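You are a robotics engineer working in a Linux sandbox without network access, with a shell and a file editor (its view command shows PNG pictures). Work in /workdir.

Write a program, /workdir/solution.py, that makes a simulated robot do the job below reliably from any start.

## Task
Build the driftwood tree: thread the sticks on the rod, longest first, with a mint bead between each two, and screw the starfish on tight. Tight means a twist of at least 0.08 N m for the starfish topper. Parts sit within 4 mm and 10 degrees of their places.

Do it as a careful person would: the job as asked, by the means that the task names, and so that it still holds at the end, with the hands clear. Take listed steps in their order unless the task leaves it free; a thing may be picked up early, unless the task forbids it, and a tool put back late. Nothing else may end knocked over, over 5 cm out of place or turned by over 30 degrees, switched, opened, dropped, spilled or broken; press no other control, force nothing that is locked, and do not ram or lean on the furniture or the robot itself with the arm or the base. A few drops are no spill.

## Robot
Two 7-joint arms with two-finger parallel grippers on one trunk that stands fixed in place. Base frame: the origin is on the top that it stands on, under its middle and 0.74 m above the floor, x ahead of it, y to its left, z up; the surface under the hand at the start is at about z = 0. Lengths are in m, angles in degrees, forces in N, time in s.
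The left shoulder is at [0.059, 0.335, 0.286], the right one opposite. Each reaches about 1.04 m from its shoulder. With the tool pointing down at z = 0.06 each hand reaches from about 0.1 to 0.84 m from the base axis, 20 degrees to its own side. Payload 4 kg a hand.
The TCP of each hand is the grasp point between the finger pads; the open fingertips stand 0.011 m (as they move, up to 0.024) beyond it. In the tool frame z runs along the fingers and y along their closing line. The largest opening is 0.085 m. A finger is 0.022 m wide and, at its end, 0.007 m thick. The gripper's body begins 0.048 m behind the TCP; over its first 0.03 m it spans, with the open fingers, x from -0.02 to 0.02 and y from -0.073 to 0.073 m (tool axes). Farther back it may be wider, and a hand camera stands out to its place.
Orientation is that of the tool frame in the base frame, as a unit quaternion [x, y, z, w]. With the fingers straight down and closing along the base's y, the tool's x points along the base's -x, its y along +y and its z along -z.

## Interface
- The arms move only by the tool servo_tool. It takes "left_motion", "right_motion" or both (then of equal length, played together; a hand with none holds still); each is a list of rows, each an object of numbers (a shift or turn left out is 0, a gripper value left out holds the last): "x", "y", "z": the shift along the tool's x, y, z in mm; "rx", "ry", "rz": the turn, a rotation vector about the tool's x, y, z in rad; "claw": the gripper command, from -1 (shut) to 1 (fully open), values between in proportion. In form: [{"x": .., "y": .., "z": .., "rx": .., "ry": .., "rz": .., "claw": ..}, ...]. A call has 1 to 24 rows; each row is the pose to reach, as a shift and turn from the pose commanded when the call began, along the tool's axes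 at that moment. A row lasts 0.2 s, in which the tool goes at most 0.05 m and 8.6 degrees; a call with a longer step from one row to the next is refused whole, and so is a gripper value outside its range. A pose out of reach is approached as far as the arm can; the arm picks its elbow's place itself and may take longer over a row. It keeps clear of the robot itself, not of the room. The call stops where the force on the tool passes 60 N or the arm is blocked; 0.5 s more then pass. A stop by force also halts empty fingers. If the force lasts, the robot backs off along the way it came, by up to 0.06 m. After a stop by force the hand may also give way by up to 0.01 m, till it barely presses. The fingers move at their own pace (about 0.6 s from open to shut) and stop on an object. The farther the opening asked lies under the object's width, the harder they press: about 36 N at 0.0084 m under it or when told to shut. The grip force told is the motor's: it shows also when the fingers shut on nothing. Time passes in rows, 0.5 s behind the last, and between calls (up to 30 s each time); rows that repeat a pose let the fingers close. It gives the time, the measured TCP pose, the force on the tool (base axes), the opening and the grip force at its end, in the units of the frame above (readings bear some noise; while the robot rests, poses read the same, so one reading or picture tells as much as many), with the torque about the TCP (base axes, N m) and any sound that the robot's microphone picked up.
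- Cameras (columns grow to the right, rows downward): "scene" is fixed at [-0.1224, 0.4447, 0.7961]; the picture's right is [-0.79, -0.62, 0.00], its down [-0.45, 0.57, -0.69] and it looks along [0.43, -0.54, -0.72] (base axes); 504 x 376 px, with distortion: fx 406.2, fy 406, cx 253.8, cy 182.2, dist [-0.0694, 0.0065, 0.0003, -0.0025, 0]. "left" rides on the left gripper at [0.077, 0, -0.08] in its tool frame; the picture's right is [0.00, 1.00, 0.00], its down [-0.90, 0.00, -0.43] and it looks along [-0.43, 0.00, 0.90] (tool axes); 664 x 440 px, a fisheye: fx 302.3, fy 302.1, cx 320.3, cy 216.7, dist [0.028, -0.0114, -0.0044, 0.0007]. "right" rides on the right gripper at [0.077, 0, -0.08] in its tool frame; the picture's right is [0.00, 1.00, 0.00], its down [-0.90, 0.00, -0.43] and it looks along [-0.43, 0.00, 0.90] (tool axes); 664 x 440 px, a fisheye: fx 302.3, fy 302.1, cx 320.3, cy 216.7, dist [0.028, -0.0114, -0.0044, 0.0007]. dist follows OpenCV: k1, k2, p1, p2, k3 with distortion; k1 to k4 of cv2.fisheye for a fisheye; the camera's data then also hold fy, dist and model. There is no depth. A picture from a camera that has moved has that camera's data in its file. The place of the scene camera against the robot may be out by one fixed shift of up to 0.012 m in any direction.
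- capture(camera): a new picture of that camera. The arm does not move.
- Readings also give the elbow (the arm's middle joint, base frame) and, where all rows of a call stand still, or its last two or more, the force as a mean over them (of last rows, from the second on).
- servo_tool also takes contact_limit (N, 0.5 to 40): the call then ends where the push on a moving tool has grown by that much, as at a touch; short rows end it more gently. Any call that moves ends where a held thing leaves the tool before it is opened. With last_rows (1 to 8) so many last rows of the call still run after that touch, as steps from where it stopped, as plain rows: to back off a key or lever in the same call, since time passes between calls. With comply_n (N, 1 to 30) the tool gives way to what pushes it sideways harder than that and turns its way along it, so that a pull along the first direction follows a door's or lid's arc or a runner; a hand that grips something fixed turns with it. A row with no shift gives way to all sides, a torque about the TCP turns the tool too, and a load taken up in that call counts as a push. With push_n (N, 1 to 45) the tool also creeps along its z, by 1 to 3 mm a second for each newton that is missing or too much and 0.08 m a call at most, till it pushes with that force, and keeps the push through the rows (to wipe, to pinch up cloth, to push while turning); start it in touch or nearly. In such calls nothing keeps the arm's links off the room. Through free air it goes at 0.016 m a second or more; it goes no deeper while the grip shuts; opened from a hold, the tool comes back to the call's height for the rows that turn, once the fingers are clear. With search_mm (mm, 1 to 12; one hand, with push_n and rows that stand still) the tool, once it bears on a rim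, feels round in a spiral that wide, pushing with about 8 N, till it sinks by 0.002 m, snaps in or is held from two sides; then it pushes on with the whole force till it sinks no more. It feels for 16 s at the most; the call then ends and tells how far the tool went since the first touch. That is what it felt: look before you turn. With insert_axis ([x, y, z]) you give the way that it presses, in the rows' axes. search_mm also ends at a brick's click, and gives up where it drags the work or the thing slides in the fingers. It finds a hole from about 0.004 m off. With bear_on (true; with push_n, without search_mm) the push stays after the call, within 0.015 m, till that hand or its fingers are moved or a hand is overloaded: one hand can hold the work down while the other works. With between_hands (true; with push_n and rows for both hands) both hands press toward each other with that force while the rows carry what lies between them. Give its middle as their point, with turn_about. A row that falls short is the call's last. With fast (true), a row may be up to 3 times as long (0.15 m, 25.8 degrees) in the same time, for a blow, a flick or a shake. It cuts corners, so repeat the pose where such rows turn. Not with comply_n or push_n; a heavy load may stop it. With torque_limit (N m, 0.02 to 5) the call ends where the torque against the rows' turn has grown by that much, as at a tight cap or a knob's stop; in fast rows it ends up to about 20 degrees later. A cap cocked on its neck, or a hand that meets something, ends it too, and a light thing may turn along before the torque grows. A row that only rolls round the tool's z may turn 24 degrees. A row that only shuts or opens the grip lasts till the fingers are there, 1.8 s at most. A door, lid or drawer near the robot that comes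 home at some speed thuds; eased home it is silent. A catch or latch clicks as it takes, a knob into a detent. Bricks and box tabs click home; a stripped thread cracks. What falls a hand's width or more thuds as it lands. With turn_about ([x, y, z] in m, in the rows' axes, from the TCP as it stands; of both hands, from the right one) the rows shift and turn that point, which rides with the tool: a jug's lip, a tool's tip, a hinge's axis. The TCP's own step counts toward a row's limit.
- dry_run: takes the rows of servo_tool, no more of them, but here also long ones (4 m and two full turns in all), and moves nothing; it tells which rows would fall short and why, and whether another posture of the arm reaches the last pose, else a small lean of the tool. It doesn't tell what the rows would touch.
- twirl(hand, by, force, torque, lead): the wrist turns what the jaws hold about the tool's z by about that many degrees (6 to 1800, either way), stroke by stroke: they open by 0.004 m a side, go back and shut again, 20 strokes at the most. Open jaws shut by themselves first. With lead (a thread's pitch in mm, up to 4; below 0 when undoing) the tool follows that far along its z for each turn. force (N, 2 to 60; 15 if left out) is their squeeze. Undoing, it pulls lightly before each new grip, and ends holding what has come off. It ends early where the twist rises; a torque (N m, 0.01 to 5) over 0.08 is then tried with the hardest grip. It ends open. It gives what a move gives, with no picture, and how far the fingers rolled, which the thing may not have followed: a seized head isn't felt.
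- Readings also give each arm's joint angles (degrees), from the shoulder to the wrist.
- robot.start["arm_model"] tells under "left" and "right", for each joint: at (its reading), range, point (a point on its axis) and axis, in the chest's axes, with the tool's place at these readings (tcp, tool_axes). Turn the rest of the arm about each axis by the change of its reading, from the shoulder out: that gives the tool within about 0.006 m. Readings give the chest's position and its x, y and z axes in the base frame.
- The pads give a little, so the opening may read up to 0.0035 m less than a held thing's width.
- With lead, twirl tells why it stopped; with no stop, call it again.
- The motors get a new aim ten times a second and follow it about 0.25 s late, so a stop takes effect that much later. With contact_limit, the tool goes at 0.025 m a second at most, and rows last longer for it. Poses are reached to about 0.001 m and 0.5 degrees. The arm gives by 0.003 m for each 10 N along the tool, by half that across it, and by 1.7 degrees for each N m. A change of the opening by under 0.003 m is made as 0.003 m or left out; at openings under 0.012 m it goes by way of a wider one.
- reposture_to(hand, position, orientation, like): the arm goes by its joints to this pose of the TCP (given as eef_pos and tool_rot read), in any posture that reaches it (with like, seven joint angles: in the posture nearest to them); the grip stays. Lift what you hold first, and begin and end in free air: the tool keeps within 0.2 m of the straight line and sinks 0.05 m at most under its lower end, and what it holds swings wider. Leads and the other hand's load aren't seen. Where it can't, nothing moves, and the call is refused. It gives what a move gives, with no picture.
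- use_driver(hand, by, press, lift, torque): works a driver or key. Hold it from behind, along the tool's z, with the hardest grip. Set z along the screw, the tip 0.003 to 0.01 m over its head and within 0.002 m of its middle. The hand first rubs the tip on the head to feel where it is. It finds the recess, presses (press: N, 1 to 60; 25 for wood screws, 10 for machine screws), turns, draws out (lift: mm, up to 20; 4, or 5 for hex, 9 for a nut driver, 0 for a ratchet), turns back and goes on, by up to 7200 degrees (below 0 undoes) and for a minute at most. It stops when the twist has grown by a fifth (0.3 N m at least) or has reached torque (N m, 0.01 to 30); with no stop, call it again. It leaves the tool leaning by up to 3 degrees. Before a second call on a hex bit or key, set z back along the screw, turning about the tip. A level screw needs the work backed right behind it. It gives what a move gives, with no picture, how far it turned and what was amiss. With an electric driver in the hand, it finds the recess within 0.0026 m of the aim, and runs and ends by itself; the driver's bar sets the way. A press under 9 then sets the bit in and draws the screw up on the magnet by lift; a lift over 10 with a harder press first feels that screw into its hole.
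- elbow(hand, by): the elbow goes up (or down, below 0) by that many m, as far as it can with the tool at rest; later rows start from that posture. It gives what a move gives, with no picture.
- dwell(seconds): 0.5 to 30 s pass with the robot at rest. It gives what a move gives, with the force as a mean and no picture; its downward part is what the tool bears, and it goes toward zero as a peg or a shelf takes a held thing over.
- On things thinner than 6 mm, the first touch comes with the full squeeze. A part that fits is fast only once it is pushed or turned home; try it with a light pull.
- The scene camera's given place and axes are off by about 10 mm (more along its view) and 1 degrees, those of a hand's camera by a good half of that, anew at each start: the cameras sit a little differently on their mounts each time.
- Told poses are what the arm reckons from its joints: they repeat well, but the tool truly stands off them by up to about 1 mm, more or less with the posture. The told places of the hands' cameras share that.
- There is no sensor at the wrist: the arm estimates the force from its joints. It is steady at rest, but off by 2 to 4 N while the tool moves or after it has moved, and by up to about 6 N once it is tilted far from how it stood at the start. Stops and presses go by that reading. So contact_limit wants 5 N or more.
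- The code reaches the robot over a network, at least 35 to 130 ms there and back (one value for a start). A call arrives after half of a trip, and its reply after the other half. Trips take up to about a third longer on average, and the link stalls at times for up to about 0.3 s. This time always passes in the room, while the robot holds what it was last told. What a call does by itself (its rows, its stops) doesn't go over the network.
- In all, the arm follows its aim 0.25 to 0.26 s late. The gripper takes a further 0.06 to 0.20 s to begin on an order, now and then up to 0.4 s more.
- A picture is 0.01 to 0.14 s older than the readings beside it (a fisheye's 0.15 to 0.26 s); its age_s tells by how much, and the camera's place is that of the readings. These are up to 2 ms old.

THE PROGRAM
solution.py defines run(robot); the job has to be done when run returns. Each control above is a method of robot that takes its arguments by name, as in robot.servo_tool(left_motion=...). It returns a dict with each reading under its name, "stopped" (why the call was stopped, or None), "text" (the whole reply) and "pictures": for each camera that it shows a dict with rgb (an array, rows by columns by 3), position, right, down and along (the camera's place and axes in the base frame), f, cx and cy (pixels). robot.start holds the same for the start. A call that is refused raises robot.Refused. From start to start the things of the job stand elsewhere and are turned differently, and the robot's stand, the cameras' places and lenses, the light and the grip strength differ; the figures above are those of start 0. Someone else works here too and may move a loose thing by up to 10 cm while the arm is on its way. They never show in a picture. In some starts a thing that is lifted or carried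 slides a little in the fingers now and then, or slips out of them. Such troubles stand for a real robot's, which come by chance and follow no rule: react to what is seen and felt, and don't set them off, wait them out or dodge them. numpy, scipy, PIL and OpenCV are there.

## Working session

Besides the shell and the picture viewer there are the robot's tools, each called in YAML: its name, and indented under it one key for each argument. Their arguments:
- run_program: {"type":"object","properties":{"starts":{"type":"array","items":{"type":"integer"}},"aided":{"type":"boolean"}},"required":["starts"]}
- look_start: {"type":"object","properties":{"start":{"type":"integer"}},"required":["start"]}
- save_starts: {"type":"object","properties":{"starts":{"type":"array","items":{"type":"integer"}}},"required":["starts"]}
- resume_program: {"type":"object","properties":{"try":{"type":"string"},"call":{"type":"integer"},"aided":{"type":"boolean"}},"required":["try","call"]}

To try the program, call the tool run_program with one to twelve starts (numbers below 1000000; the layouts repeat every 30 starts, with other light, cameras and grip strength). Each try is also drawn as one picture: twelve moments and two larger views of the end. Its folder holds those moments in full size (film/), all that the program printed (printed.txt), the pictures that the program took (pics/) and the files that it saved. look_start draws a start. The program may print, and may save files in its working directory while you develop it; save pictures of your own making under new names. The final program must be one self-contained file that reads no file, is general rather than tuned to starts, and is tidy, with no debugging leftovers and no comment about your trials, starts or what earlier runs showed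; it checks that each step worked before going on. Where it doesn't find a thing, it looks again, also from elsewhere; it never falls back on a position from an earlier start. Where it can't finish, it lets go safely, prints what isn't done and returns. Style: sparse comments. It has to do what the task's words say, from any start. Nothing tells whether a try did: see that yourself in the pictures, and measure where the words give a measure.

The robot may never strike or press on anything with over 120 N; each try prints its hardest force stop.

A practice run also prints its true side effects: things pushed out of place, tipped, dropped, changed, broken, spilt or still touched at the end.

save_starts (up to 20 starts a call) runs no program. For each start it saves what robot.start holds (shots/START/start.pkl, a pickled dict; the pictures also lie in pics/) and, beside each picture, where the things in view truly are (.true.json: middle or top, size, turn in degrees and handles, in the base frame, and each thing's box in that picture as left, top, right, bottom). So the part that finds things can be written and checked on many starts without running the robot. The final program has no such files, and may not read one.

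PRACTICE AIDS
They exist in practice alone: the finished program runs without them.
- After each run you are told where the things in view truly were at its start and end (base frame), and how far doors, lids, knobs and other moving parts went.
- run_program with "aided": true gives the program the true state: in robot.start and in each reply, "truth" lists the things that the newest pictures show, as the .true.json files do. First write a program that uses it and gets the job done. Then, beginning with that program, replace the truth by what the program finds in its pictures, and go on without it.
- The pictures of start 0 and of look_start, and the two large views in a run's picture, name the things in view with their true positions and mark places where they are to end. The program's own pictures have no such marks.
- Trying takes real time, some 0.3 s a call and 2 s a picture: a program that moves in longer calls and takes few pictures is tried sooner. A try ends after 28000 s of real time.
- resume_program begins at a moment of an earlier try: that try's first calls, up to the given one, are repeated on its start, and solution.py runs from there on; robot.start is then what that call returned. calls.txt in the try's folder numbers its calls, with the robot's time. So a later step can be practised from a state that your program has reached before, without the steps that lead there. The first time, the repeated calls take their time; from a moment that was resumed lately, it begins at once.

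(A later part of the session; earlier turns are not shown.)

```bash
cd /workdir; cat src/e_job.py
```

```text
class Grip(NamedTuple):
    """Where a part can be pinched: the closing line, the spot, the width and how far the pads may reach below."""
    line: np.ndarray
    place: np.ndarray
    width: float
    reach: float


@dataclass
class Grasp:
    """A way to take a part. held is the part in the tool frame, bite how far inside their edges the pads touch it."""
    arm: Arm
    part: Part
    held: Part
    width: float
    bite: float

    @property
    def pose(self):
        return self.held.carrier(self.part.centre, self.part.axes)

    def resembles(self, other):
        change = self.pose - other.pose
        return np.linalg.norm(change[:2]) < 0.018 and abs(wrap(change[3], 180)) < 25


def grips(part, middle, anywhere=False):
    x, y, _ = part.axes.T
    if part.kind == "starfish":
        tips = [tip for tip in part.centre + STAR_TIPS @ part.axes.T if tip[2] > ground_under(tip, middle) + 0.003]
        found = [(y, part.centre, part.size[1], 0.022)]
        found += [(unit(a - b), (a + b) / 2, np.linalg.norm(a - b) + 0.003, 0.009)
                  for a, b in itertools.combinations(tips, 2) if anywhere]
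    elif part.kind == "stick":
        offsets = np.linspace(-1, 1, 7) * (part.size[0] / 2 - 0.012) if anywhere else [0]
        found = [(heading(part.yaw + 90), part.centre + offset * x, STICK_WIDTH, 0.007) for offset in offsets]
    else:
        lines = [heading(a) for a in range(0, 180, 15)] if part.upright else [x]
        found = [(line, part.centre, BEAD_WIDTH, 0.01) for line in lines]
    return [Grip(way * line, *more) for line, *more in found for way in (1, -1) if abs(line[2]) < 0.7]


def resting(part, tilt):
    """The part as it rests on level 0 at a pitch and roll."""
    balls, axes = filling(part)[0], turned(0, *tilt)
    return replace(part, centre=UP * (balls[:, 3] - balls[:, :3] @ axes[2]).max(), axes=axes)


def leans_for(part):
    """Leans at which the rod passes the hand while it holds a part at its place."""
    if part.kind == "starfish":
        return (0,)
    depth = ROD_TOP - part.centre[2]
    return (12, 26, 36, 40)[int(depth > 0.05) + int(depth > 0.108):]


def column(pose, height):
    return np.array([shifted(pose, UP * height * share) for share in (0, 0.2, 0.5, 1)])


def merit(gaps, rooms, enough=0.015):
    if gaps.min() < 0.001 or rooms.min() < 0:
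        return -np.inf
    return 2 * min(gaps.min() / enough, 1) + min(rooms.min() / 25, 1)


def ranked(options):
    return sorted((option for option in options if option[0] > -np.inf), key=lambda option: -option[0])


class Planner:
    """Chooses grasps and places."""

    def __init__(self, bench):
        self.bench = bench

    def vantage(self, arm, target, way, heights):
        """A pose whose camera looks down on a target from a side, or None."""
        bench = self.bench
        for height in heights:
            eye = target + height * UP + 0.08 * heading(way)
            poses = np.array([pose_with(CAMERA_AT, eye, yaw, lean)
                              for yaw in range(0, 360, 15) for lean in range(-35, 11, 15)])
            gaps, rooms = bench.leeway(arm, poses, hand_balls(0.085), bench.obstacles() + arm_boxes(bench.other(arm)))
            aim = tool_axes(poses) @ CAMERA_AXES[:, 2] @ unit(target - eye)
            usable = (gaps > 0.025) & (rooms > 5) & (aim > 0.88)
            if usable.any():
                scores = 10 * aim + np.minimum(rooms / 25, 1) - abs(wrap(poses[:, 3] - arm.pose[3])) / 200
                return poses[usable][scores[usable].argmax()]
        return None

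    def grasp(self, arm, part, grip, lean, aside=0.0):
        """The hand on a grip, with its pads' lowest corner just clear of what the part rests on."""
        line, place, width, reach = grip
        slope = np.degrees(np.arcsin(line[2]))
        give = 5 if part.kind == "starfish" else 15
        tool = turned(bearing(line) - 90, 0, slope - np.clip(slope, -give, give)) @ turned(0, -lean) @ FINGERS_DOWN
        place = place - UP * width / 2 * (abs(line[2]) - abs(tool[2, 1]))
        ground = part.bottom[2] if part.sure else ground_under(place, self.bench.middle)
        reach = np.clip(place[2] - ground - 0.0013 - (width / 2 + 0.007) * abs(tool[2, 1]), 0.005, reach)
        sin, cos = np.sin(np.radians(abs(lean))), np.cos(np.radians(lean))
        least_bite = 0.002 if part.kind == "stick" else 0.0035
        x = max(0.0, PAD_HALF - (reach - least_bite * cos) / (sin + 1e-9)) + aside
        bite = (reach - (PAD_HALF - x) * sin) / cos
        pad = [x if lean >= 0 else -x, 0, finger_tip(width) - bite]
        return Grasp(arm, part, part.in_tool(pose_from(place - tool @ pad, tool)), width, min(bite, PAD_HALF - abs(x)))

    def at_part(self, grasp, boxes):
        bench, part = self.bench, grasp.part
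        if ground_under(part.centre, bench.middle) < BOARD_TOP:
            boxes = boxes + [bench.board()]
        poses = column(grasp.pose, HOVER)
        gaps, rooms = bench.leeway(grasp.arm, poses, hand_balls(grasp.width + SLACK), boxes + part.prongs)
        if gaps.min() > 0:
            lifted = box_gaps(part.balls + np.pad(poses[:, :3] - poses[0, :3], ((0, 0), (0, 1)))[:, None], boxes)
            if lifted.min() < min(lifted[0], 0) - 0.004:
                return -np.inf
        own_side = grasp.arm.side * (part.centre[1] - bench.middle[1]) > 0
        failures = sum(grasp.resembles(miss) for miss in bench.misses)
        return merit(gaps, rooms) + 0.5 * own_side - 0.7 * failures

    def at_rod(self, goal, boxes):
        """For each arm and lean, how good the hand's headings are that set a part in its place."""
        scores = {}
        for arm, lean, grip in itertools.product(self.bench.arms, leans_for(goal), grips(goal, self.bench.middle)):
            grasp = self.grasp(arm, goal, grip, lean)
            poses = column(grasp.pose, ROD_TOP + 0.02 - goal.bottom[2])
            score = merit(*self.bench.leeway(arm, poses, hand_balls(grasp.width + SLACK), boxes), enough=0.03)
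            scores.setdefault((arm, lean), []).append((score - lean / 100, grasp.pose[3]))
        return scores

    def threadings(self, part, endings, boxes):
        """Ways to bring an upright part onto the rod: merit, grasp and the hand's heading there."""
        for ((arm, lean), ends), grip in itertools.product(endings.items(), grips(part, self.bench.middle)):
            grasp = self.grasp(arm, part, grip, lean)
            yaw = grasp.pose[3]
            score, end = max((score - abs(wrap(end - yaw)) / 300, end) for score, end in ends)
            yield score + self.at_part(grasp, boxes), grasp, end

    def shifts(self, part, boxes, leans=range(-60, 51, 5), asides=(-0.006, -0.003, 0, 0.003, 0.006)):
        """Ways to set a part down elsewhere, upright if possible: merit, grasp and the tilt that it will rest at."""
        rests = [(tilt, resting(part, tilt)) for tilt in ([UPRIGHT] if part.sure else RESTS[part.kind])]
        pinches = grips(part, self.bench.middle, anywhere=True)
        for arm, grip, lean, aside in itertools.product(self.bench.arms, pinches, leans, asides):
            grasp = self.grasp(arm, part, grip, lean, aside)
            if grasp.bite < 0.0019:
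                continue
            balls = hand_balls(grasp.width)
            score = self.at_part(grasp, boxes) + 300 * min(grasp.bite, 0.007) - abs(grasp.pose[4:]) @ [0.01, 0.02]
            score -= 15 * np.linalg.norm(grip.place - part.centre) * (part.kind == "stick")
            for tilt, rest in rests:
                up = grasp.held.axes @ rest.axes[2]
                heights = rest.centre[2] + (balls[:, :3] - grasp.held.centre) @ up - balls[:, 3]
                _, sideways, down = -up
                topples = part.kind == "starfish" and rest.upright and heights.min() < 0.002
                if down > 0.4 and heights[balls[:, 2] < -0.06].min() > 0.008 and not topples:
                    awkward = 4 * (1 - down) ** 2 + abs(sideways) - 400 * min(heights.min(), 0)
                    yield score - awkward - 4 * (not rest.upright), grasp, tilt

    def best_threading(self, parts, goal):
        bench = self.bench
        endings = self.at_rod(goal, bench.surroundings(parts[0]))
        return ranked(option for part in parts for option in
                      self.threadings(part, endings, bench.obstacles(part, finished=goal.kind == "starfish")))[:1]

    def best_shift(self, parts):
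        options = [option for part in parts for option in self.shifts(part, self.bench.obstacles(part))]
        unlike = {}
        for _, grasp, tilt in ranked(options):
            unlike.setdefault((grasp.arm, tilt, *np.round(grasp.pose[3:] / 20)), (grasp, tilt))
        for grasp, tilt in list(unlike.values())[:40]:
            if self.resting_place(grasp.arm, grasp.held, grasp.width, tilt, grasp.part):
                return grasp, tilt
        return None

    def best_turn(self, stick, turn):
        """The best way to turn a stick on the rod by one of its ends: merit, arm and the hand's poses."""
        bench, options = self.bench, []
        yaws = stick.yaw + np.linspace(0, turn, 16)
        swept = box_gaps(np.array([replace(stick, axes=turned(yaw)).balls for yaw in yaws]), bench.surroundings())
        if swept.min() < min(swept[0], 0):
            return []
        pad, balls = [0, 0, finger_tip(STICK_WIDTH) - 0.007], hand_balls(2 * STICK_WIDTH)
        choices = itertools.product(bench.arms, (0, 180), (0, 180), (0, 0.007, 0.014), range(-45, 46, 15))
        for arm, end, facing, inset, lean in choices:
            radius = stick.size[0] / 2 - inset
            arc = np.array([pose_with(pad, stick.centre + radius * heading(a), a + facing, lean) for a in yaws + end])
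            ways_in = [bench.drawn_back(arc[i], height) for i in (0, -1) for height in np.linspace(0, HOVER, 8)]
            score = merit(*bench.leeway(arm, np.r_[arc, ways_in], balls, bench.obstacles(stick)), enough=0.008)
            options.append((score + 40 * inset - abs(lean) / 100, arm, arc))
        return ranked(options)[:1]

    def swings(self, part):
        """Turns of the whole stack that let a hand get at a part under it, each with its merit."""
        stack = self.bench.stack
        for turn in (40, -40, 70, -70) if stack else ():
            boxes = self.bench.obstacles(part, *stack) + [padded(replace(p, axes=turned(p.yaw + turn))) for p in stack]
            for score, _, _ in ranked(self.shifts(part, boxes, range(-45, 46, 15), (0,)))[:1]:
                yield score - abs(turn) / 100, turn

    def blockers(self, part):
        """The loose parts without any one of which a hand could get at this one."""
        return [other for other in self.bench.loose
                if other is not part and np.linalg.norm(other.centre - part.centre) < 0.12
                and ranked(self.shifts(part, self.bench.obstacles(part, other), range(-45, 46, 15), (0,)))]

    def resting_place(self, arm, held, width, tilt, instead_of=None):
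        """The held part on a free spot of the board from where it can be taken further, or None."""
        bench = self.bench
        boxes, later = (bench.obstacles(instead_of, finished=finished) for finished in (False, held.kind == "starfish"))
        hand_rooms = [(part.centre + 0.1 * UP, turned(part.yaw), (0.06, 0.16 if part.kind == "stick" else 0.06, 0.14))
                      for part in bench.loose if part is not instead_of]
        spots = grid([*bench.middle, BOARD_TOP], 0.1, 0.28, 0.02).reshape(-1, 3) + resting(held, tilt).centre
        hand, options = hand_balls(width + SLACK), []
        for axes in (turned(yaw, *tilt) for yaw in range(0, 360, 15)):
            balls = replace(held, centre=np.zeros(3), axes=axes).balls + np.pad(spots, ((0, 0), (0, 1)))[:, None]
            poses = held.carrier(np.zeros(3), axes) + np.pad(spots, ((0, 0), (0, 3)))
            free = box_gaps(balls, later + hand_rooms)
            usable = (free > 0.008) & (joint_room(arm_posture(arm.side, poses)[2]) > 0)
            if usable.any():
                gaps, rooms = np.min([bench.leeway(arm, poses[usable] + [0, 0, lift, 0, 0, 0], hand, boxes)
                                      for lift in (0, HOVER)], 0)
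                scores = np.clip([free[usable] / 0.06, gaps / 0.02, rooms / 15], 0, 1).prod(0)
                options += [(score, place, axes) for score, place in zip(scores, spots[usable]) if score > 0.04]
        np.random.default_rng(0).shuffle(options)
        goal = next(part for part in bench.places[bench.built:] if part.size == held.size)
        endings = self.at_rod(goal, [bench.leaflet])
        places = []
        for score, place, axes in ranked(options)[:300]:
            part = replace(held, centre=place, axes=axes, sure=False)
            if part.upright:
                onward = self.threadings(part, endings, later)
            else:
                onward = self.shifts(part, boxes, (-45, 45), (0,))
            places += [(2 * score + option[0], part) for option in ranked(onward)[:1]]
            if len(places) == (24 if part.upright else 120):
                break
        return ranked(places)[0][1] if places else None


class Job:
    def __init__(self, robot):
        self.link = Link(robot)
        self.arms = [Arm(self.link, name) for name in SIDES]
        self.bench = Bench(self.arms)
        self.planner = Planner(self.bench)
        self.rounds = 0

    # Looking

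    def look(self, arm):
        return arm.look().balance(self.bench.middle)

    def find_bench(self):
        for arm in self.arms:
            x, y, z = arm.pose[:3]
            arm.line(np.array([x, y, max(z, 0.35), 15 * arm.side, 0, 0]))
        for x, y, z in ((0.33, 0.22, 0.36), (0.36, 0.17, 0.42), (0.3, 0.27, 0.44)):
            views = []
            for arm in self.arms:
                arm.line(np.array([x, y * arm.side, z, 90 * arm.side, -25, 0]))
                arm.raise_elbow(np.inf)
                views.append(arm.look())
            feet = [foot for foot in map(find_foot, views) if foot is not None]
            if feet:
                self.bench.middle = np.mean(feet, 0)[:2]
                views = [view.balance(self.bench.middle) for view in views]
                self.bench.leaflet = find_leaflet(views, self.bench.middle)
                if self.bench.leaflet:
                    return views
        raise Trouble("the slate foot or the leaflet is nowhere to be seen")

    def circle_rod(self, arm, height):
        self.clear_for(arm)
        views = []
        for yaw, lean, way in ((70, -15, -90), (110, -25, 0), (140, -8, 180), (190, -15, 90)):
            place = np.r_[self.bench.middle, ROD_TOP + height] + 0.015 * heading(way * arm.side)
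            self.bench.travel(arm, pose_with(CAMERA_AT, place, yaw * arm.side, lean))
            views.append(self.look(arm))
        return views

    def get_bearings(self):
        views = self.find_bench()
        for arm in reversed(self.arms):
            for height in (0.135, 0.15, 0.165):
                if arm.rod is None:
< truncated lines 287-310 >
...9 * arm.side], 0], ways, (0.42, 0.47))]
        leaflet = find_leaflet(views, self.bench.middle)
        if leaflet and np.allclose(leaflet[2], self.bench.leaflet[2], atol=0.03):
            self.bench.leaflet = leaflet
        self.take_stock(views)

    def look_at_tree(self):
        arm = min(self.arms, key=lambda arm: abs(arm.pose[1] - self.bench.middle[1]))
        views = self.survey(arm, self.bench.places[-2].centre, (0, 45, 135, 180, 225, 315), (0.15, 0.2, 0.25))
        if len(views) > 2:
            self.measure_fan(views)
        else:
            self.look_round()

    def looks(self, views, kind, *but):
        """Each view with a mask of the known things that could hide such a part or pass for one."""
        bench = self.bench
        boxes = [padded(part) for part in bench.loose if part.sure] + bench.tree(*but) + bench.fixtures()
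        if kind == "stick":
            boxes += [bench.leaflet, block(*bench.middle + LABEL_AT, *LABEL_SIZE, 0, BOARD_TOP)]
        return [(view, view.clear_of(boxes)) for view in views]

    def take_stock(self, views):
        """Finds the loose parts: by their holes, else where they were, else by their colour."""
        bench = self.bench
        seen = parts_with_holes(views, bench.middle)
        covered = [part for part in bench.loose
                   if part.sure and part.kind == "stick" and any(shows(view, part) for view in views)]
        missing, bench.loose = bench.places[bench.built:], []
        for part in seen + covered:
            taken = [other.box for other in bench.loose if part in seen] + bench.tree() + [bench.leaflet]
            wanted = [goal for goal in missing if goal.size == part.size]
            if wanted and not bench.doubted(part) and box_gaps(np.r_[part.centre, 0.004][None, None], taken)[0] > 0:
                bench.loose.append(part)
                missing.remove(wanted[0])
        if bench.stack:
            self.measure_fan(views)
        for goal in {goal.kind: goal for goal in reversed(missing)}.values():
            looks = self.looks(views, goal.kind)
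            part = spot(goal, looks, bench.middle, bench.leaflet)
            if part:
                part, misfit = outline(part, looks, bench.middle)
                bench.loose.append(replace(part, sure=part.sure and misfit < 0.35 and not bench.doubted(part)))
        TRACE("stock", self)

    def measure_fan(self, views):
        sticks, places = self.bench.stack[::2], self.bench.places[:self.bench.built:2]
        for stick, yaw in zip(sticks, fan_seen(places, self.looks(views, "stick", *sticks))):
            stick.axes = turned(yaw)
        TRACE("fan", self)

    def inspect(self, part):
        """Measures from close by how a part lies that is not sure."""
        bench = self.bench
        ways, heights = np.arange(45, 405, 90) + 20 * self.rounds, (0.2, 0.27, 0.34)
        arm = max(self.arms, key=lambda arm: arm.side * part.centre[1] + sum(
            self.planner.vantage(arm, part.centre, way, heights) is not None for way in ways))
        views = self.survey(arm, part.centre, ways, heights)
        found, misfit = outline(part, self.looks(views, part.kind), bench.middle)
        if misfit > 0.8:
            raise Trouble(f"the {part.kind} can't be made out")
        part.centre, part.axes, part.sure = found.centre, found.axes, found.sure
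        TRACE("inspected", self, arm, part)

    def find_again(self, arm, part):
        view = self.look(arm)
        if part.kind == "starfish" or not part.sure:
            look = (view, view.unhidden) if part.sure else self.looks([view], part.kind)[0]
            found, misfit = fit_outline(part, [sight_of(part, *look)], guesses=[[1, 1, 1]], placing=lambda x: (
                part.centre + np.r_[x[:2], 0] / 1000, turned(x[2]) @ part.axes))
            TRACE("note", self, "misfit", round(misfit, 2), np.round(1000 * (found.centre - part.centre), 1))
            near = [found] if misfit < (1.5 if part.kind == "stick" else 0.8) else []
        else:
            near = flat_parts(view, self.bench.middle, part.centre[:2], 0.02, 0.02, part.size[0])
        near = [found for found in near
                if found.kind == part.kind and np.linalg.norm(found.centre - part.centre) < 0.01]
        if not near:
            raise Trouble(f"the {part.kind} is no longer where it was")
        if part.sure:
            part.centre, part.axes = near[0].centre, turned(wrap(near[0].yaw - part.yaw, 180)) @ part.axes
        TRACE("found", self, arm, part)

    # Moving

    def park(self, arm):
        goal = self.bench.parking(arm)
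        if np.linalg.norm(arm.pose[:3] - goal[:3]) > 0.02:
            self.bench.travel(arm, goal)
            arm.raise_elbow(np.inf)

    def clear_for(self, arm):
        self.park(self.bench.other(arm))

    def pick(self, grasp):
        arm, part = grasp.arm, grasp.part
        self.clear_for(arm)
        hover = shifted(grasp.pose, UP * HOVER)
        arm.open(grasp.width + SLACK)
        self.bench.travel(arm, hover)
        self.bench.misses.append(grasp)
        self.find_again(arm, part)
        try:
            arm.lower(grasp.pose, ((0.02, 0.008, 12), (0.005, 0.004, 8), (0, 0.0015, 8)))
            if arm.pose[2] > grasp.pose[2] + 0.004:
                raise Trouble(f"the fingers met something beside the {part.kind}")
            if part.sure and not still_there(self.look(arm), part, self.bench.obstacles(part)):
                raise Trouble(f"the {part.kind} is not between the fingers")
            held = part.in_tool(arm.pose)
            arm.shut()
            TRACE("note", self, "shut", arm.width, np.round(1000 * (arm.pose - grasp.pose)[:3], 1))
            if abs(arm.width - grasp.width) > (0.006 if part.sure or part.kind == "starfish" else grasp.width - 0.01):
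                arm.open(grasp.width + SLACK)
                raise Trouble(f"the fingers missed the {part.kind}")
            arm.load = replace(grasp.held, centre=held.centre * [1, 0, 1] + grasp.held.centre * [0, 1, 0])
            self.bench.loose.remove(part)
            self.bench.misses.clear()
        finally:
            arm.line(hover, stride=0.015)
        TRACE("held", self, arm)
        arm.check_grip()

    def put_down(self, arm, tilt=UPRIGHT):
        """Sets the load on a free spot; a stick held on edge is set aslant, so that it tips flat."""
        on_edge = arm.load.kind == "stick" and arm.width < (STICK_WIDTH + STICK_HEIGHT) / 2 - 0.002
        part = self.planner.resting_place(arm, arm.load, arm.width, (0, 38) if on_edge else tilt)
        if part is None:
            raise Trouble(f"there is no room for the {arm.load.kind}")
        goal = arm.load.carrier(part.centre, part.axes)
        self.bench.travel(arm, shifted(goal, UP * HOVER))
        arm.lower(goal, ((0.012, 0.005, 10), (-0.008, 0.001, 6)))
        TRACE("put", self, arm)
        arm.let_go()
        if on_edge:
            arm.line(shifted(arm.pose, -0.028 * tool_axes(goal)[:, 2]), stride=0.004)
        arm.line(shifted(arm.pose, UP * HOVER), stride=0.015)

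    # Building

    def make_handy(self, goal):
        """Plans how a part gets to its place; if need be, it is first set down somewhere else."""
        for _ in range(TRIES):
            parts = [part for part in self.bench.loose if part.size == goal.size]
            if not parts:
                raise Trouble(f"the next {goal.kind} is not in view")
            if not any(part.sure for part in parts):
                self.inspect(parts[0])
            parts = [part for part in parts if part.sure] or parts
            plans = self.planner.best_threading(parts, goal) if parts[0].sure else []
            if plans:
                return plans[0]
            if not (self.shift(parts) or self.uncover(parts[0]) or self.shift(self.planner.blockers(parts[0]))):
                break
            self.look_round()
        raise Trouble(f"no hand can bring the {goal.kind} to the rod")

    def shift(self, parts):
        """Sets one of the parts down in a better place, if a hand can."""
        plan = self.planner.best_shift(parts)
        if plan:
            grasp, tilt = plan
            TRACE("note", self, "RESCUE", grasp.part.kind, grasp.part.size[0], grasp.arm.name, np.round(grasp.pose[3:]), round(grasp.width, 3), "tilt", tilt)
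            self.pick(grasp)
            self.put_down(grasp.arm, tilt)
        return bool(plan)

    def turn_stick(self, stick, turn):
        """Turns a stick on the rod by one of its ends, if a hand can. What lies on it turns along."""
        plans = self.planner.best_turn(stick, turn)
        for _, arm, arc in plans:
            TRACE("note", self, "TURN", arm.name, np.round(arc[0] * [1000, 1000, 1000, 1, 1, 1]), turn)
            self.clear_for(arm)
            arm.open(2 * STICK_WIDTH)
            self.bench.travel(arm, self.bench.drawn_back(arc[0], HOVER))
            if not arm.line(arc[0], stride=0.004, contact_limit=8):
                arm.shut()
                arm.follow(arc, contact_limit=15)
                TRACE("note", self, "turned", arm.width, self.link.state["stopped"], arm.reading("wrist_force"))
                arm.open(2 * STICK_WIDTH)
            arm.line(self.bench.drawn_back(arm.pose, HOVER), stride=0.015)
        return bool(plans)

    def uncover(self, part):
        near = np.linalg.norm(part.centre[:2] - self.bench.middle) < (STICK_LENGTHS[0] + part.size[0]) / 2 + 0.02
        return near and any(self.turn_stick(self.bench.stack[0], turn) for _, turn in ranked(self.planner.swings(part)))

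    def straighten(self):
        """Turns the sticks on the rod back to their places, from the bottom up."""
        bench = self.bench
        fallen = any(part.kind == "stick" and not part.sure for part in bench.loose)
        for limit in np.linspace(FAN_TOLERANCE - 2.5, FAN_TOLERANCE - 0.5, TRIES):
            if fallen or not bench.askew(limit) or not self.turn_stick(*bench.askew(limit)[0]):
                return
            self.look_at_tree()

    def bring_to_rod(self):
        """Holds the next part over the rod. Returns the arm and its pose with the part in place."""
        self.straighten()
        goal = self.bench.places[self.bench.built]
        _, grasp, yaw = self.make_handy(goal)
        TRACE("note", self, "PLAN", self.bench.built, grasp.part.kind, grasp.arm.name, np.round([*grasp.pose[3:5], yaw]), self.link.state["time"])
        arm, axes = grasp.arm, turned(yaw - grasp.pose[3]) @ grasp.part.axes
        self.pick(grasp)
        home = arm.load.carrier(np.r_[arm.rod, goal.centre[2]], axes)
        try:
            self.bench.travel(arm, shifted(home, UP * (ROD_TOP + 0.02 - goal.bottom[2])))
        except Trouble:
            # What slips right over the rod may well be on it.
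            if not arm.slipped or np.linalg.norm(arm.pose[:2] - home[:2]) > 0.008:
                raise
        TRACE("held", self, arm)
        return arm, home

    def add_layer(self):
        arm, home = self.bring_to_rod()
        kind, width = arm.load.kind, arm.width
        depth = ROD_TOP - arm.load.in_room(home).bottom[2]
        seat = home.copy()
        try:
            for _ in range(6):
                if arm.slipped and not arm.regain([shifted(seat, UP * (depth - STUD)), seat], width):
                    arm.load = None
                    raise Trouble(f"the {kind} slipped out of the fingers")
                stopped = arm.lower(seat, ((depth + 0.006, 0.003, 8), (depth - STUD - 0.005, 0.0015, 6),
                                           (0.008, 0.008, 10), (-0.008, 0.001, 6)))
                TRACE("note", self, "lowered", "tip %.1f seat %.1f" % (1000 * (arm.pose[2] - home[2] - depth), 1000 * (arm.pose[2] - home[2])), arm.reading("wrist_force"))
                if arm.slipped:
                    continue
                if not stopped or arm.pose[2] < seat[2] + 0.005:
                    break
                arm.feel_for_hole(6)
                seat[:2] = arm.pose[:2]
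                TRACE("note", self, "search", np.round((arm.pose[:3] - home[:3] - UP * depth) @ turned(home[3]) * 1000, 1), arm.reading("wrist_force"))
                if np.linalg.norm(seat - home) > 0.009:
                    raise Trouble(f"the {kind} missed the rod")
            TRACE("held", self, arm)
            if abs(arm.pose[2] - home[2]) > 0.007:
                raise Trouble(f"the {kind} did not come to rest at its height")
            arm.let_go()
            self.bench.stack.append(self.bench.places[self.bench.built])
        finally:
            arm.line(shifted(seat, UP * (depth + 0.02)))

    def top_off(self):
        self.make_handy(self.bench.places[-1])
        self.look_at_tree()
        arm, home = self.bring_to_rod()
        try:
            arm.seat_starfish(home)
            arm.load = None
            arm.tighten()
            self.bench.stack.append(replace(self.bench.places[-1], axes=turned(arm.pose[3])))
        finally:
            if arm.load is None:
                arm.open(0.08)
            arm.line(shifted(arm.pose, UP * HOVER))

    def insist(self, step):
        """Does a step; after a trouble it frees the hands, looks round and begins the step anew."""
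        for tries_left in reversed(range(TRIES)):
            try:
                if tries_left < TRIES - 1:
                    self.free_hands()
                    self.look_round()
                return step()
            except Trouble as trouble:
                TRACE("note", self, "TROUBLE", trouble)
                if not tries_left:
                    raise
                print(f"Starting this step again, because {trouble}.")

    def free_hands(self):
        for arm in self.arms:
            if arm.load is not None:
                arm.shut()
                if not arm.slipped:
                    self.put_down(arm)
            arm.load = None

    def build(self):
        bench = self.bench
        # The starfish must not stand where the branches will cover it.
        self.insist(lambda: self.make_handy(bench.places[-1]))
        while bench.built < len(bench.places) - 1:
            self.insist(self.add_layer)
        self.insist(self.top_off)

    def run(self):
        try:
            self.get_bearings()
            self.build()
            print("The tree is built and the starfish is tight.")
            for stick, turn in self.bench.askew(FAN_TOLERANCE):
                print(f"Not done: the {1000 * stick.size[0]:.0f} mm stick is still turned by {abs(turn):.0f} degrees.")
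        except Trouble as trouble:
            layers = 2 * len(STICK_LENGTHS) - 1
            print(f"Not done: {layers - self.bench.built} of {layers} sticks and beads, and the starfish,",
                  f"because {trouble}.")
        if self.bench.leaflet is not None:
            for step in (self.free_hands, *(functools.partial(self.park, arm) for arm in self.arms)):
                with contextlib.suppress(Trouble):
                    step()


def run(robot):
    Job(robot).run()
```

```bash
cd /workdir; ls runs/041_start152 | head -20; ls runs/041_start152/film | tail -4; cat dev/off.py; cat dev/t26.py; cat src/d_bench.py
```

```text
calls.txt
film
film.png
log.pkl
out.txt
pics
printed.txt
solution.py
08_924s.png
09_1160s.png
10_1429s.png
11_1726s.png
import sys
from data import *
exec(src("a","b","c","d","e")); exec(src("z").split("_run = run")[0])
CAL=pickle.load(open('/workdir/dev/cal.pkl','rb')) if os.path.exists('/workdir/dev/cal.pkl') else {}
def job_of(d):
    key=d
    d=glob.glob('/workdir/runs/'+d.replace('_','_start'))[0]
    C=load(d); L=pickle.load(open(d+'/log.pkl','rb'))
    class R: start=L[0]; count=0
    job=Job(R); b=job.bench; arms={a.name:a for a in job.arms}; V={}
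    T=layout(d); b.middle=np.array(named(T,'foot')[0]['centre'][:2])
    for r in C:
        job.link.state=r; V[r['n']]=View(pic(r),arms[r['cam']]).balance(b.middle); V[r['n']].rec=r
    first=[v for v in V.values() if 'get_bearings' in v.rec['where']]
    if key in CAL:
        b.middle,b.leaflet,arms=CAL[key]
        for a,(a.mount,a.rod) in zip(job.arms,arms): pass
        return job,V,first,L
    for a in reversed(job.arms): a.rod=calibrate(a,[v for v in first if v.arm is a]); b.middle=a.rod.copy()
    b.leaflet=find_leaflet(first,b.middle)
    return job,V,first,L
from off import *
import re,io,contextlib
for run in sys.argv[1:]:
    with contextlib.redirect_stdout(io.StringIO()):
        job,V,first,L=job_of(run); b=job.bench; P=job.planner; job.take_stock(first)
    print(run,b.leaflet[0],b.leaflet[2])
    p=[p for p in b.loose if p.kind=='starfish'][0]
    for l in [l for l in open('/workdir/runs/'+run.replace('_','_start')+'/out.txt') if 'fit star' in l][1:8:2]:
        v=[float(x) for x in re.findall(r'-?\d+\.\d*',l)]
        p.centre=np.array(v[:3])/1000; p.axes=turned(*v[3:6])
        o=ranked(P.shifts(p,b.obstacles(p)))
        r=P.best_shift([p]); print(np.round(v[:6]),len(o),{(g.arm.name[0],round(g.pose[3]),round(g.width*1000)) for _,g,_ in o},r and (r[0].arm.name,np.round(r[0].pose[3:]),round(r[0].width,3),r[1]),flush=True)
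def limb_box(a, b, width):
    along = unit(b - a)
    across = unit(np.cross(along, [0.3, 1.0, 0.1]))
    axes = np.c_[along, across, np.cross(along, across)]
    return (a + b) / 2, axes, (np.linalg.norm(b - a) + width, width, width)


def arm_boxes(arm):
    pose, elbow = arm.pose, arm.reading("elbow")
    axes = tool_axes(pose)
    return [(pose[:3] + axes @ [0, 0, -0.03], axes, (0.04, 0.15, 0.11)),
            (pose[:3] + axes @ [0.025, 0, -0.21], axes, (0.17, 0.11, 0.26)),
            limb_box(elbow, pose[:3] - HAND * axes[:, 2], 0.14), limb_box(elbow, shoulder_of(arm.side), 0.14)]


def block(x, y, size_x, size_y, bottom, top):
    return np.array([x, y, (bottom + top) / 2]), np.eye(3), (size_x, size_y, top - bottom)


def padded(part):
    return part.centre, part.axes, np.add(part.size, [0.008, 0.012, 0.004])


class Bench:
    """What stands where, and the arms' ways between those things."""

    def __init__(self, arms):
        self.arms = arms
        self.middle = None
        self.leaflet = None
        self.loose = []
        self.misses = []  # the grasps that have failed since the last one that worked
        self.stack = []  # the parts on the rod

    @property
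    def built(self):
        return len(self.stack)

    @property
    def places(self):
        """Where the parts go, from the bottom up. The starfish is set on so that it faces front once tight."""
        parts, seat = [], FOOT_TOP
        for length, fan in zip(STICK_LENGTHS, FAN):
            layers = [("bead", BEAD_SIZE), ("stick", (length, STICK_WIDTH, STICK_HEIGHT))]
            for kind, size in layers if parts else layers[1:]:
                parts.append(Part(kind, np.r_[self.middle, seat + size[2] / 2], turned(90 + fan), size))
                seat += size[2]
        top = np.r_[self.middle, ROD_TOP + STAR_SIZE[2] / 2]
        return parts + [Part("starfish", top, turned(90 + THREAD_TURN), STAR_SIZE)]

    def askew(self, limit):
        """The sticks on the rod that are turned too far from their places, each with the turn back."""
        turns = [(stick, wrap(90 + fan - stick.yaw, 180)) for stick, fan in zip(self.stack[::2], FAN)]
        return [(stick, turn) for stick, turn in turns if abs(turn) > limit]

    def doubted(self, part):
        return any(np.linalg.norm(miss.part.centre[:2] - part.centre[:2]) < 0.015 for miss in self.misses)

    def drawn_back(self, pose, height):
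        """A pose lifted up and away from the tree."""
        return shifted(pose, height * np.r_[0.7 * unit(pose[:2] - self.middle), 1])

    def board(self):
        return block(*self.middle, *BOARD_SIZE, 0, BOARD_TOP)

    def ground(self):
        return [block(0.3, 0, 3, 3, -0.5, 0), self.board()]

    def tree(self, *but, finished=False):
        layers = self.places[:-1] if finished else self.stack
        return [block(*self.middle, 0.008, 0.008, 0, ROD_TOP)] + [padded(part) for part in layers if part not in but]

    def foot(self):
        return [block(*self.middle, FOOT_SIZE, FOOT_SIZE, 0, FOOT_TOP),
                block(*self.middle, FOOT_SIZE + 0.014, FOOT_SIZE + 0.014, 0, BOARD_TOP + 0.01)]

    def fixtures(self):
        """The peg on the board, the limits of the work space and the robot's stand."""
        x, y = self.middle
        return [block(*self.middle + PEG_AT, 0.008, 0.008, 0, PEG_TOP),
                block(x + 0.86, y, 1, 3, 0, 2), block(x, y - 1.14, 3, 1, 0, 2),
                block(0, 0, 0.09, 0.09, 0, 1), block(0, 0, 0.18, 0.12, 0, 0.12),
                block(0.06, 0.33, 0.1, 0.1, 0, 0.3), block(0.06, -0.33, 0.1, 0.1, 0, 0.3)]

    def surroundings(self, *but):
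        return [part.box for part in self.loose if part not in but] + [self.leaflet] + self.fixtures()

    def obstacles(self, *but, finished=False):
        return self.foot() + self.tree(*but, finished=finished) + self.surroundings(*but)

    def other(self, arm):
        return self.arms[0] if arm is self.arms[1] else self.arms[1]

    def parking(self, arm):
        return np.array([0.38, self.middle[1] + 0.45 * arm.side, 0.26, 90 * arm.side, 0, 0])

    def leeway(self, arm, poses, balls, boxes):
        """For each pose, the gap to the boxes (behind the fingers, also to the ground) and the room in the joints."""
        boxes = boxes + [block(*self.parking(self.other(arm))[:2], 0.15, 0.22, 0.23, 0.65)]
        elbow, wrist, joints = arm_posture(arm.side, poses)
        hand = poses[:, None, :3] + balls[:, :3] @ tool_axes(poses).transpose(0, 2, 1)
        limbs = [elbow + t * (wrist - elbow) for t in (0, 0.25, 0.5, 0.75)] + [(2 * elbow + shoulder_of(arm.side)) / 3]
        centres = np.concatenate([hand, np.stack(limbs, 1)], 1)
        radii = np.broadcast_to(np.r_[balls[:, 3], [0.055] * len(limbs)][:, None], centres.shape[:2] + (1,))
        placed = np.concatenate([centres, radii], 2)
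        body = placed[:, np.flatnonzero(balls[:, 2] < -0.06)]
        return np.minimum(box_gaps(placed, boxes), box_gaps(body, self.ground())), joint_room(joints)

    def clearance(self, arm, poses):
        """The leeway of the hand as it is, with its load, from everything."""
        balls = hand_balls(arm.width)
        if arm.load is not None:
            balls = np.r_[balls, arm.load.balls]
        return self.leeway(arm, poses, balls, self.ground() + self.obstacles() + arm_boxes(self.other(arm)))

    def route(self, arm, goal):
        """Corners of a clear way from where the hand is to the goal."""
        start = arm.pose
        gaps, rooms = self.clearance(arm, np.array([start, goal]))

        def clear(corners):
            poses = np.concatenate([steps(a, b, 0.012, 3.0) for a, b in zip(corners, corners[1:])])
            if joint_room(arm_posture(arm.side, poses)[2]).min() < min(0, rooms.min()) - 1:
                return False
            gone = np.cumsum(np.linalg.norm(np.diff(poses, axis=0, prepend=[start]) * REACH, axis=1))
            wanted = np.minimum(gaps[0] + 0.15 * gone, gaps[1] + 0.15 * (gone[-1] - gone)) - 0.004
            return (self.clearance(arm, poses)[0] >= np.minimum(wanted, 0.018)).all()

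        def length(corners):
            return np.linalg.norm(np.diff(corners, axis=0) * REACH, axis=1).sum()

        turn = wrap(goal[3] - start[3])
        ends = [np.r_[goal[:3], start[3] + t, goal[4:]] for t in (turn, turn - np.copysign(360, turn))]
        scatter = np.random.default_rng(0)
        for spread in (0, 0.3, 0.6, 1, 1, 1):
            ways = []
            for end in ends:
                ways.append([start, end])
                for lift in (0, 0.03, 0.07) if spread == 0 else scatter.uniform(-0.15, 0.15, 60):
                    height = max(start[2], end[2]) + lift
                    up, over = (shifted(p, UP * max(0, height - p[2])) for p in (start, end))
                    detour = scatter.normal([0.04, 0, 0.06, 0, 0, 0], [0.09, 0.12, 0.08, 25, 22, 0])
                    via = (up + over) / 2 + spread * detour
                    ways += [[start, up, via, over, end], [start, up, via, end], [start, via, over, end]]
            for way in sorted(ways, key=length):
                if clear(way):
                    return way
        raise Trouble(f"the {arm.name} hand has no clear way")

    def travel(self, arm, goal):
        """Goes to a pose in stages, short enough to keep the elbow in its place."""
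        way = self.route(arm, goal)
        stride = 0.04 if arm.load is None else 0.025
        legs = [steps(a, b, stride) for a, b in zip(way, way[1:]) if not np.allclose(a, b)]
        poses = np.concatenate(legs + [way[-1:]])
        swing = np.cumsum(abs(np.diff(arm_posture(arm.side, np.r_[way[:1], poses])[2], axis=0)).max(1))
        stages = swing * np.ceil(swing[-1] / 40) // (swing[-1] + 1)
        for stage in np.unique(stages):
            arm.raise_elbow(self.clearance(arm, arm.pose[None])[0][0])
            stopped = arm.follow(poses[stages == stage])
            if arm.load is not None and arm.slipped:
                raise Trouble(f"the {arm.load.kind} slipped out of the fingers")
            if stopped:
                raise Trouble(f"the {arm.name} hand was stopped: {stopped}")
        if np.linalg.norm(arm.pose[:3] - goal[:3]) > 0.008:
            raise Trouble(f"the {arm.name} hand fell short")
```

```bash
cd /workdir; cat src/a_geom.py src/c_arm.py; sed -n 283,312p src/e_job.py
```

```text
"""Builds the driftwood tree: sticks and beads onto the rod, then the starfish."""
import contextlib
import functools
import itertools
import time
from dataclasses import dataclass, replace
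from typing import NamedTuple

import cv2
import numpy as np
from scipy.optimize import least_squares
from scipy.spatial.transform import Rotation

# The kit, in metres. FAN is each stick's turn in the leaflet's view from above.
BOARD_SIZE, BOARD_TOP = (0.26, 0.68), 0.012
FOOT_SIZE, FOOT_TOP, ROD_TOP = 0.11, 0.052, 0.218
STICK_LENGTHS = (0.190, 0.165, 0.140, 0.115, 0.090, 0.065)
STICK_WIDTH, STICK_HEIGHT = 0.025, 0.013
BEAD_WIDTH, BEAD_HEIGHT = 0.022, 0.016
BEAD_SIZE = (BEAD_WIDTH, BEAD_WIDTH, BEAD_HEIGHT)
HOLE, STUD, PITCH = 0.008, 0.0105, 0.001  # STUD is the length of the rod's thinner, threaded end
THREAD_TURN = 2053  # degrees from setting the starfish on until it is tight
STAR_SIZE = (0.054, 0.016, 0.064)
STAR_HUB = np.array([0, 0, 0.0036])
STAR_ARMS = np.array([[np.sin(a), 0, np.cos(a)] for a in np.radians(range(0, 360, 72))])
STAR_TIPS = STAR_HUB + 0.027 * STAR_ARMS
SOCKET_AT = np.array([0, 0, -0.025])
PEG_AT, PEG_TOP = np.array([0.06, -0.115]), 0.02
LABEL_AT, LABEL_SIZE = np.array([-0.117, 0]), (0.022, 0.12)
LEAFLET_LEAN = 27
FAN, FAN_TOLERANCE = (8, -24, 20, -10, 28, -6), 10
UPRIGHT = (0, 0)  # pitch and roll, as in RESTS: the ways in which a part can rest on the board
RESTS = {"stick": [UPRIGHT],
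         "bead": [UPRIGHT, (0, 180), (0, 90), (0, -90)],
         "starfish": [UPRIGHT, (12, 93), (-12, 93), (12, -93), (-12, -93)]}

# The robot. A pose is x, y, z of the TCP, then yaw (the heading from the camera
# to the fingers), lean (above 0 the camera is low) and roll, in degrees.
SIDES = {"left": 1, "right": -1}
UPPER_ARM, FOREARM, HAND = 0.4208, 0.3143, 0.3095
PAD_HALF, SLACK, HOVER = 0.011, 0.014, 0.07
CAMERA_AT = np.array([0.077, 0.0, -0.08])
REACH = np.array([1, 1, 1, 0.003, 0.004, 0.004])  # about how far the hand sweeps per unit of a pose
CAMERA_AXES = Rotation.from_euler("xyz", [-25.5, 0, 90], degrees=True).as_matrix()
UP = np.array([0.0, 0.0, 1.0])
FINGERS_DOWN = np.diag([-1.0, 1.0, -1.0])
STROKE_ENDS = {"left": 30, "right": 135}  # the yaw at which a half turn of the starfish ends
TIGHT = 0.45  # N m; the arm's own estimate wavers by up to 0.3 while it turns
WIND_UP = 15  # degrees that the pads give under that twist
TRIES = 8


class Trouble(Exception):
    """A step did not work."""


def wrap(angle, period=360.0):
    return (angle + period / 2) % period - period / 2


def unit(v):
    return v / np.linalg.norm(v, axis=-1, keepdims=True)


def heading(yaw):
    return np.array([np.cos(np.radians(yaw)), np.sin(np.radians(yaw)), 0.0])


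def bearing(v):
    return float(np.degrees(np.arctan2(v[1], v[0])))


def turned(yaw, pitch=0.0, roll=0.0):
    return Rotation.from_euler("ZYX", [yaw, pitch, roll], degrees=True).as_matrix()


def tool_axes(pose):
    angles = np.asarray(pose, float)[..., 3:] * [1, -1, 1]
    return Rotation.from_euler("ZYX", angles, degrees=True).as_matrix() @ FINGERS_DOWN


def pose_from(position, axes):
    angles = Rotation.from_matrix(axes @ FINGERS_DOWN).as_euler("ZYX", degrees=True)
    return np.r_[position, angles * [1, -1, 1]]


def pose_with(tool_point, place, yaw, lean, roll=0.0):
    """The pose that brings a point of the tool to a place."""
    pose = np.r_[place, yaw, lean, roll].astype(float)
    pose[:3] -= tool_axes(pose) @ tool_point
    return pose


def shifted(pose, by):
    return np.r_[pose[:3] + by, pose[3:]]


def finger_tip(width):
    return np.sqrt(0.057 ** 2 - (width / 2 - 0.006) ** 2) - 0.033


def hand_balls(width):
    """Balls (x, y, z, radius) that cover the hand, in the tool frame."""
    half, tip = 500 * width, 1000 * finger_tip(width)
    balls = [(-43, 0, -104, 25), (86, -9, -103, 20), (86, 9, -103, 20), (55, 0, -112, 14)]
    balls += [(58, y, -155, 28) for y in (-22, 22)]
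    balls += [(0, y, z, 22) for y in (-28, 0, 28) for z in (-68, -90)]
    balls += [(0, 0, z, 47) for z in (-130, -170, -215, -260, -310)]
    for s in (1, -1):
        balls += [(x, s * (half + 3.5), tip - 3.5, 4) for x in (-8, 0, 8)]
        balls += [(x, s * (half + 7), tip - back, 7.5) for x in (-5, 5) for back in (12, 23, 35)]
        for x in (-7, 7):
            balls += [(x, s * (half + 12), tip - 49, 10), (x, s * (half + 25), tip - 52, 10),
                      (x, s * (38 + 0.55 * half), tip - 70, 11), (x, s * (53 + 0.25 * half), -70, 12)]
    return np.array(balls) / 1000


def shoulder_of(side):
    return np.array([0.06, 0.33 * side, 0.2858])


def arm_posture(side, poses):
    """Elbow, wrist and joint angles for each pose, with the elbow up."""
    axes = tool_axes(poses)
    shoulder = shoulder_of(side)
    wrist = poses[:, :3] - HAND * axes[:, :, 2]
    span = np.linalg.norm(wrist - shoulder, axis=1, keepdims=True)
    out = (wrist - shoulder) / span
    hinge = unit(np.cross(UP, out))
    along = np.minimum((UPPER_ARM ** 2 - FOREARM ** 2 + span ** 2) / (2 * span * UPPER_ARM), 1)
    upper = along * out + np.sqrt(1 - along ** 2) * np.cross(out, hinge)
    elbow = shoulder + UPPER_ARM * upper
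    fore = unit(wrist - elbow)
    t = np.stack([np.cross(hinge, fore), hinge, fore], 1) @ axes
    joints = [-side * np.arctan2(out[:, 1], out[:, 0]),
              np.arctan2((upper * np.cross(hinge, UP)).sum(1), upper[:, 2]),
              np.zeros(len(poses)),
              np.arccos(np.clip((upper * fore).sum(1), -1, 1)),
              side * np.arctan2(t[:, 1, 2], t[:, 0, 2]),
              np.arccos(np.clip(t[:, 2, 2], -1, 1)),
              side * np.arctan2(-t[:, 2, 1], t[:, 2, 0])]
    return elbow, wrist, np.degrees(joints).T


def joint_room(joints):
    """How far postures are from the ends of a comfortable range, in degrees."""
    j = abs(joints.T)
    return np.min([88 - j[0], 2 * (joints[:, 1] + 34), 3 * (141 - j[3]), j[3] - 35,
                   155 - j[4], 2 * (j[5] - 10), 114 - j[5], 135 - j[6]], 0)


def box_gaps(balls, boxes):
    """The least gap between each set of balls (sets, balls, 4) and the boxes (centre, axes, size)."""
    gaps = np.full(len(balls), np.inf)
    for centre, axes, size in boxes:
        over = abs((balls[..., :3] - centre) @ axes) - np.asarray(size) / 2
        gap = np.linalg.norm(np.maximum(over, 0), axis=-1) + np.minimum(over.max(-1), 0)
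        gaps = np.minimum(gaps, (gap - balls[..., 3]).min(-1))
    return gaps


class Link:
    """The robot and its newest readings."""

    def __init__(self, robot):
        self.robot = robot
        self.state = robot.start

    def call(self, control, **arguments):
        try:
            self.state = getattr(self.robot, control)(**arguments)
        except self.robot.Refused as refusal:
            raise Trouble(f"{control} was refused: {refusal}") from refusal
        return self.state


def steps(start, goal, stride, swing=6.5):
    """Poses from start (left out) to goal, at most a stride and a swing apart."""
    change = goal - start
    count = int(max(1, np.ceil(np.linalg.norm(change[:3]) / stride), np.ceil(np.linalg.norm(change[3:]) / swing)))
    return start + change * np.arange(1, count + 1)[:, None] / count


class Arm:
    def __init__(self, link, name):
        self.link, self.name, self.side = link, name, SIDES[name]
        self.mount = np.zeros(6)
        self.board_tone = np.zeros(3)
        self.rod = None
        self.load = None

    def reading(self, key):
        return np.array(self.link.state[f"{self.name}_{key}"], float)

    @property
    def pose(self):
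        return pose_from(self.reading("eef_pos"), Rotation.from_quat(self.reading("tool_rot")).as_matrix())

    @property
    def width(self):
        return float(self.reading("width"))

    def servo(self, rows, **options):
        """Plays rows and returns why they were stopped, or None."""
        return self.link.call("servo_tool", **{f"{self.name}_motion": rows}, **options)["stopped"]

    def follow(self, poses, **options):
        for batch in np.array_split(poses, -(-len(poses) // 24)):
            here = self.pose
            axes = tool_axes(here)
            shifts = 1000 * (batch[:, :3] - here[:3]) @ axes
            turns = Rotation.from_matrix(axes.T @ tool_axes(batch)).as_rotvec()
            rows = [dict(zip(("x", "y", "z", "rx", "ry", "rz"), row)) for row in np.c_[shifts, turns].tolist()]
            stopped = self.servo(rows, **options)
            if stopped:
                return stopped
        return None

    def line(self, goal, stride=0.03, **options):
        here = self.pose
        return self.follow(steps(here, np.r_[goal[:3], here[3:] + wrap(goal[3:] - here[3:])], stride), **options)

    def lower(self, pose, stages):
        """Goes down to heights over a pose, each with its stride and contact limit. Tells if it was stopped."""
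        return any(self.line(shifted(pose, UP * height), stride, contact_limit=limit)
                   for height, stride, limit in stages if self.pose[2] > pose[2] + height)

    def feel_for_hole(self, reach):
        self.servo([{}] * 3, push_n=5, search_mm=reach, insert_axis=(-UP @ tool_axes(self.pose)).tolist())

    def touch(self, pose, height):
        """Comes down on a pose from a height over it. Returns the hand's z where it is stopped."""
        if height:
            self.line(shifted(self.pose, UP * max(0, pose[2] + height - self.pose[2])))
            self.line(shifted(pose, UP * height), stride=0.003, contact_limit=8)
        self.lower(pose, [(-0.012, 0.0008, 6)])
        self.check_grip()
        return self.pose[2]

    def screw(self, angle, stride, twist=TIGHT):
        """Turns clockwise about the rod. Tells if the twist stopped it."""
        axis = np.r_[self.rod - self.pose[:2], 0] @ tool_axes(self.pose)
        angles = np.linspace(0, angle, round(angle / stride) + 1)[1:]
        stopped = self.servo([{"rz": np.radians(a), "z": 1000 * PITCH * a / 360} for a in angles],
                             torque_limit=twist, turn_about=axis.tolist())
        if stopped and "torque" not in stopped:
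            raise Trouble(f"the {self.name} hand was stopped: {stopped}")
        return bool(stopped)

    @property
    def slipped(self):
        return self.width < 0.008 or "left the tool" in (self.link.state["stopped"] or "")

    def check_grip(self):
        if self.slipped:
            kind, self.load = self.load.kind, None
            raise Trouble(f"the {kind} slipped out of the fingers")

    def let_go(self):
        self.open(self.width + SLACK)
        self.load = None

    def raise_elbow(self, gap):
        """Undoes the elbow's sideways drift, if the gap round the hand allows for its swaying meanwhile."""
        pose = self.pose
        joints = arm_posture(self.side, pose[None])[2][0]
        drift = abs(self.reading("joint angles") - joints).max()
        if drift > 16 and gap > 0.007 + (drift / 280) ** 2:
            with contextlib.suppress(Trouble):
                self.link.call("reposture_to", hand=self.name, position=pose[:3].tolist(),
                               orientation=self.reading("tool_rot").tolist(), like=joints.tolist())

    def open(self, width):
        self.servo([{"claw": float(min(1.0, width / 0.0425 - 1))}])

    def shut(self):
        self.servo([{"claw": -1.0}] * 2)

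    def look(self):
        time.sleep(0.5)
        return View(self.link.robot.capture(camera=self.name)["pictures"][self.name], self)

    def regain(self, seats, width):
        """Feels down the rod for a part that left the fingers over it."""
        for seat in seats:
            if self.pose[2] > seat[2] - 0.004:
                self.open(0.06)
                self.lower(seat, ((0.008, 0.008, 10), (0, 0.001, 6)))
                self.open(width - 0.009)
                if self.width > width - 0.004:
                    return True
        return False

    def seat_starfish(self, home):
        """Brings the socket over the rod's end: it then sits lower than it does on its rim."""
        self.check_grip()
        rim = self.touch(shifted(home, 0.0055 * tool_axes(home)[:, 1]), 0.009)
        sunk = rim - self.touch(home, 0.009)
        TRACE("note", self.link.robot.job, "rim %.1f sunk %.1f" % (1000 * (rim - home[2]), 1000 * sunk))
        for _ in range(2):
            if sunk < 0.002:
                self.feel_for_hole(6)
                TRACE("note", self.link.robot.job, "search", np.round((self.pose[:3] - [*home[:2], rim]) @ turned(home[3]) * 1000, 1), self.reading("wrist_force"))
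                sunk = rim - self.touch(self.pose, 0)
                TRACE("note", self.link.robot.job, "sunk %.1f" % (1000 * sunk))
        TRACE("held", self.link.robot.job, self)
        if not 0.002 <= sunk < 0.0055:
            raise Trouble("the starfish did not go onto the rod")

    def tighten(self):
        """Gives the starfish half turns, slowly near the thread's end, until its twist keeps stopping the hand."""
        turn, stops = 0, 0
        while stops < (2 if turn > THREAD_TURN - 25 else 4):
            if turn > 360 * STUD / PITCH:
                raise Trouble("the starfish turns without getting tight")
            yaw = self.pose[3]
            room, free = wrap(yaw - STROKE_ENDS[self.name] - 90) + 90, THREAD_TURN - 45 - turn
            if room < 15 and not stops:
                self.open(0.08)
                self.follow(steps(self.pose, np.r_[self.rod, self.pose[2], yaw + 180, 0, 0], 0.01, 7.6))
                self.shut()
                if abs(self.width - STAR_SIZE[1]) > 0.004:
                    raise Trouble("the starfish did not stay on the rod")
                continue
            angle, stride = (min(room + 45, 72), 3) if stops or free < 10 else (min(room, free, 180), 7.5)
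            stops = stops + 1 if self.screw(max(angle, 10), stride) else 0
            turn += wrap(yaw - self.pose[3] - 90) + 90
            TRACE("note", self.link.robot.job, "stroke", round(turn), stops, np.round(self.pose * [1000, 1000, 1000, 1, 1, 1], 1), self.reading("wrist_force"), self.reading("torque")[2], self.reading("joint angles")[6], [(t["centre"][2], t["yaw"]) for t in self.link.state.get("truth", []) if "star" in t["name"]])
        if turn < 0.7 * THREAD_TURN:
            raise Trouble("the starfish jams above the top stick")
        to_front = THREAD_TURN + WIND_UP - turn
        if 3 < to_front < 45:
            self.screw(to_front, 3, twist=2 * TIGHT)
            TRACE("note", self.link.robot.job, "stroke last", to_front, self.link.state["stopped"], self.reading("torque")[2], [(t["centre"][2], t["yaw"]) for t in self.link.state.get("truth", []) if "star" in t["name"]])


        views = self.find_bench()
        for arm in reversed(self.arms):
            for height in (0.135, 0.15, 0.165):
                if arm.rod is None:
                    views += self.circle_rod(arm, height)
                    arm.rod = calibrate(arm, [view for view in views if view.arm is arm])
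            if arm.rod is None:
                raise Trouble(f"the {arm.name} camera can't make out the rod")
            self.bench.middle = arm.rod.copy()
        self.bench.leaflet = find_leaflet(views, self.bench.middle) or self.bench.leaflet
        self.take_stock(views)

    def survey(self, arm, target, ways, heights):
        self.clear_for(arm)
        views = []
        for way in ways:
            pose = self.planner.vantage(arm, target, way, heights)
            if pose is not None:
                self.bench.travel(arm, pose)
                arm.open(0.085)
                views.append(self.look(arm))
        return views

    def look_round(self):
        self.rounds += 1
        ways = 130 + 50 * self.rounds + np.array([0, 120, 240])
        views = [view for arm in self.arms for view in
                 self.survey(arm, np.r_[self.bench.middle + [0.04, 0.19 * arm.side], 0], ways, (0.42, 0.47))]
        leaflet = find_leaflet(views, self.bench.middle)
        if leaflet and np.allclose(leaflet[2], self.bench.leaflet[2], atol=0.03):
```

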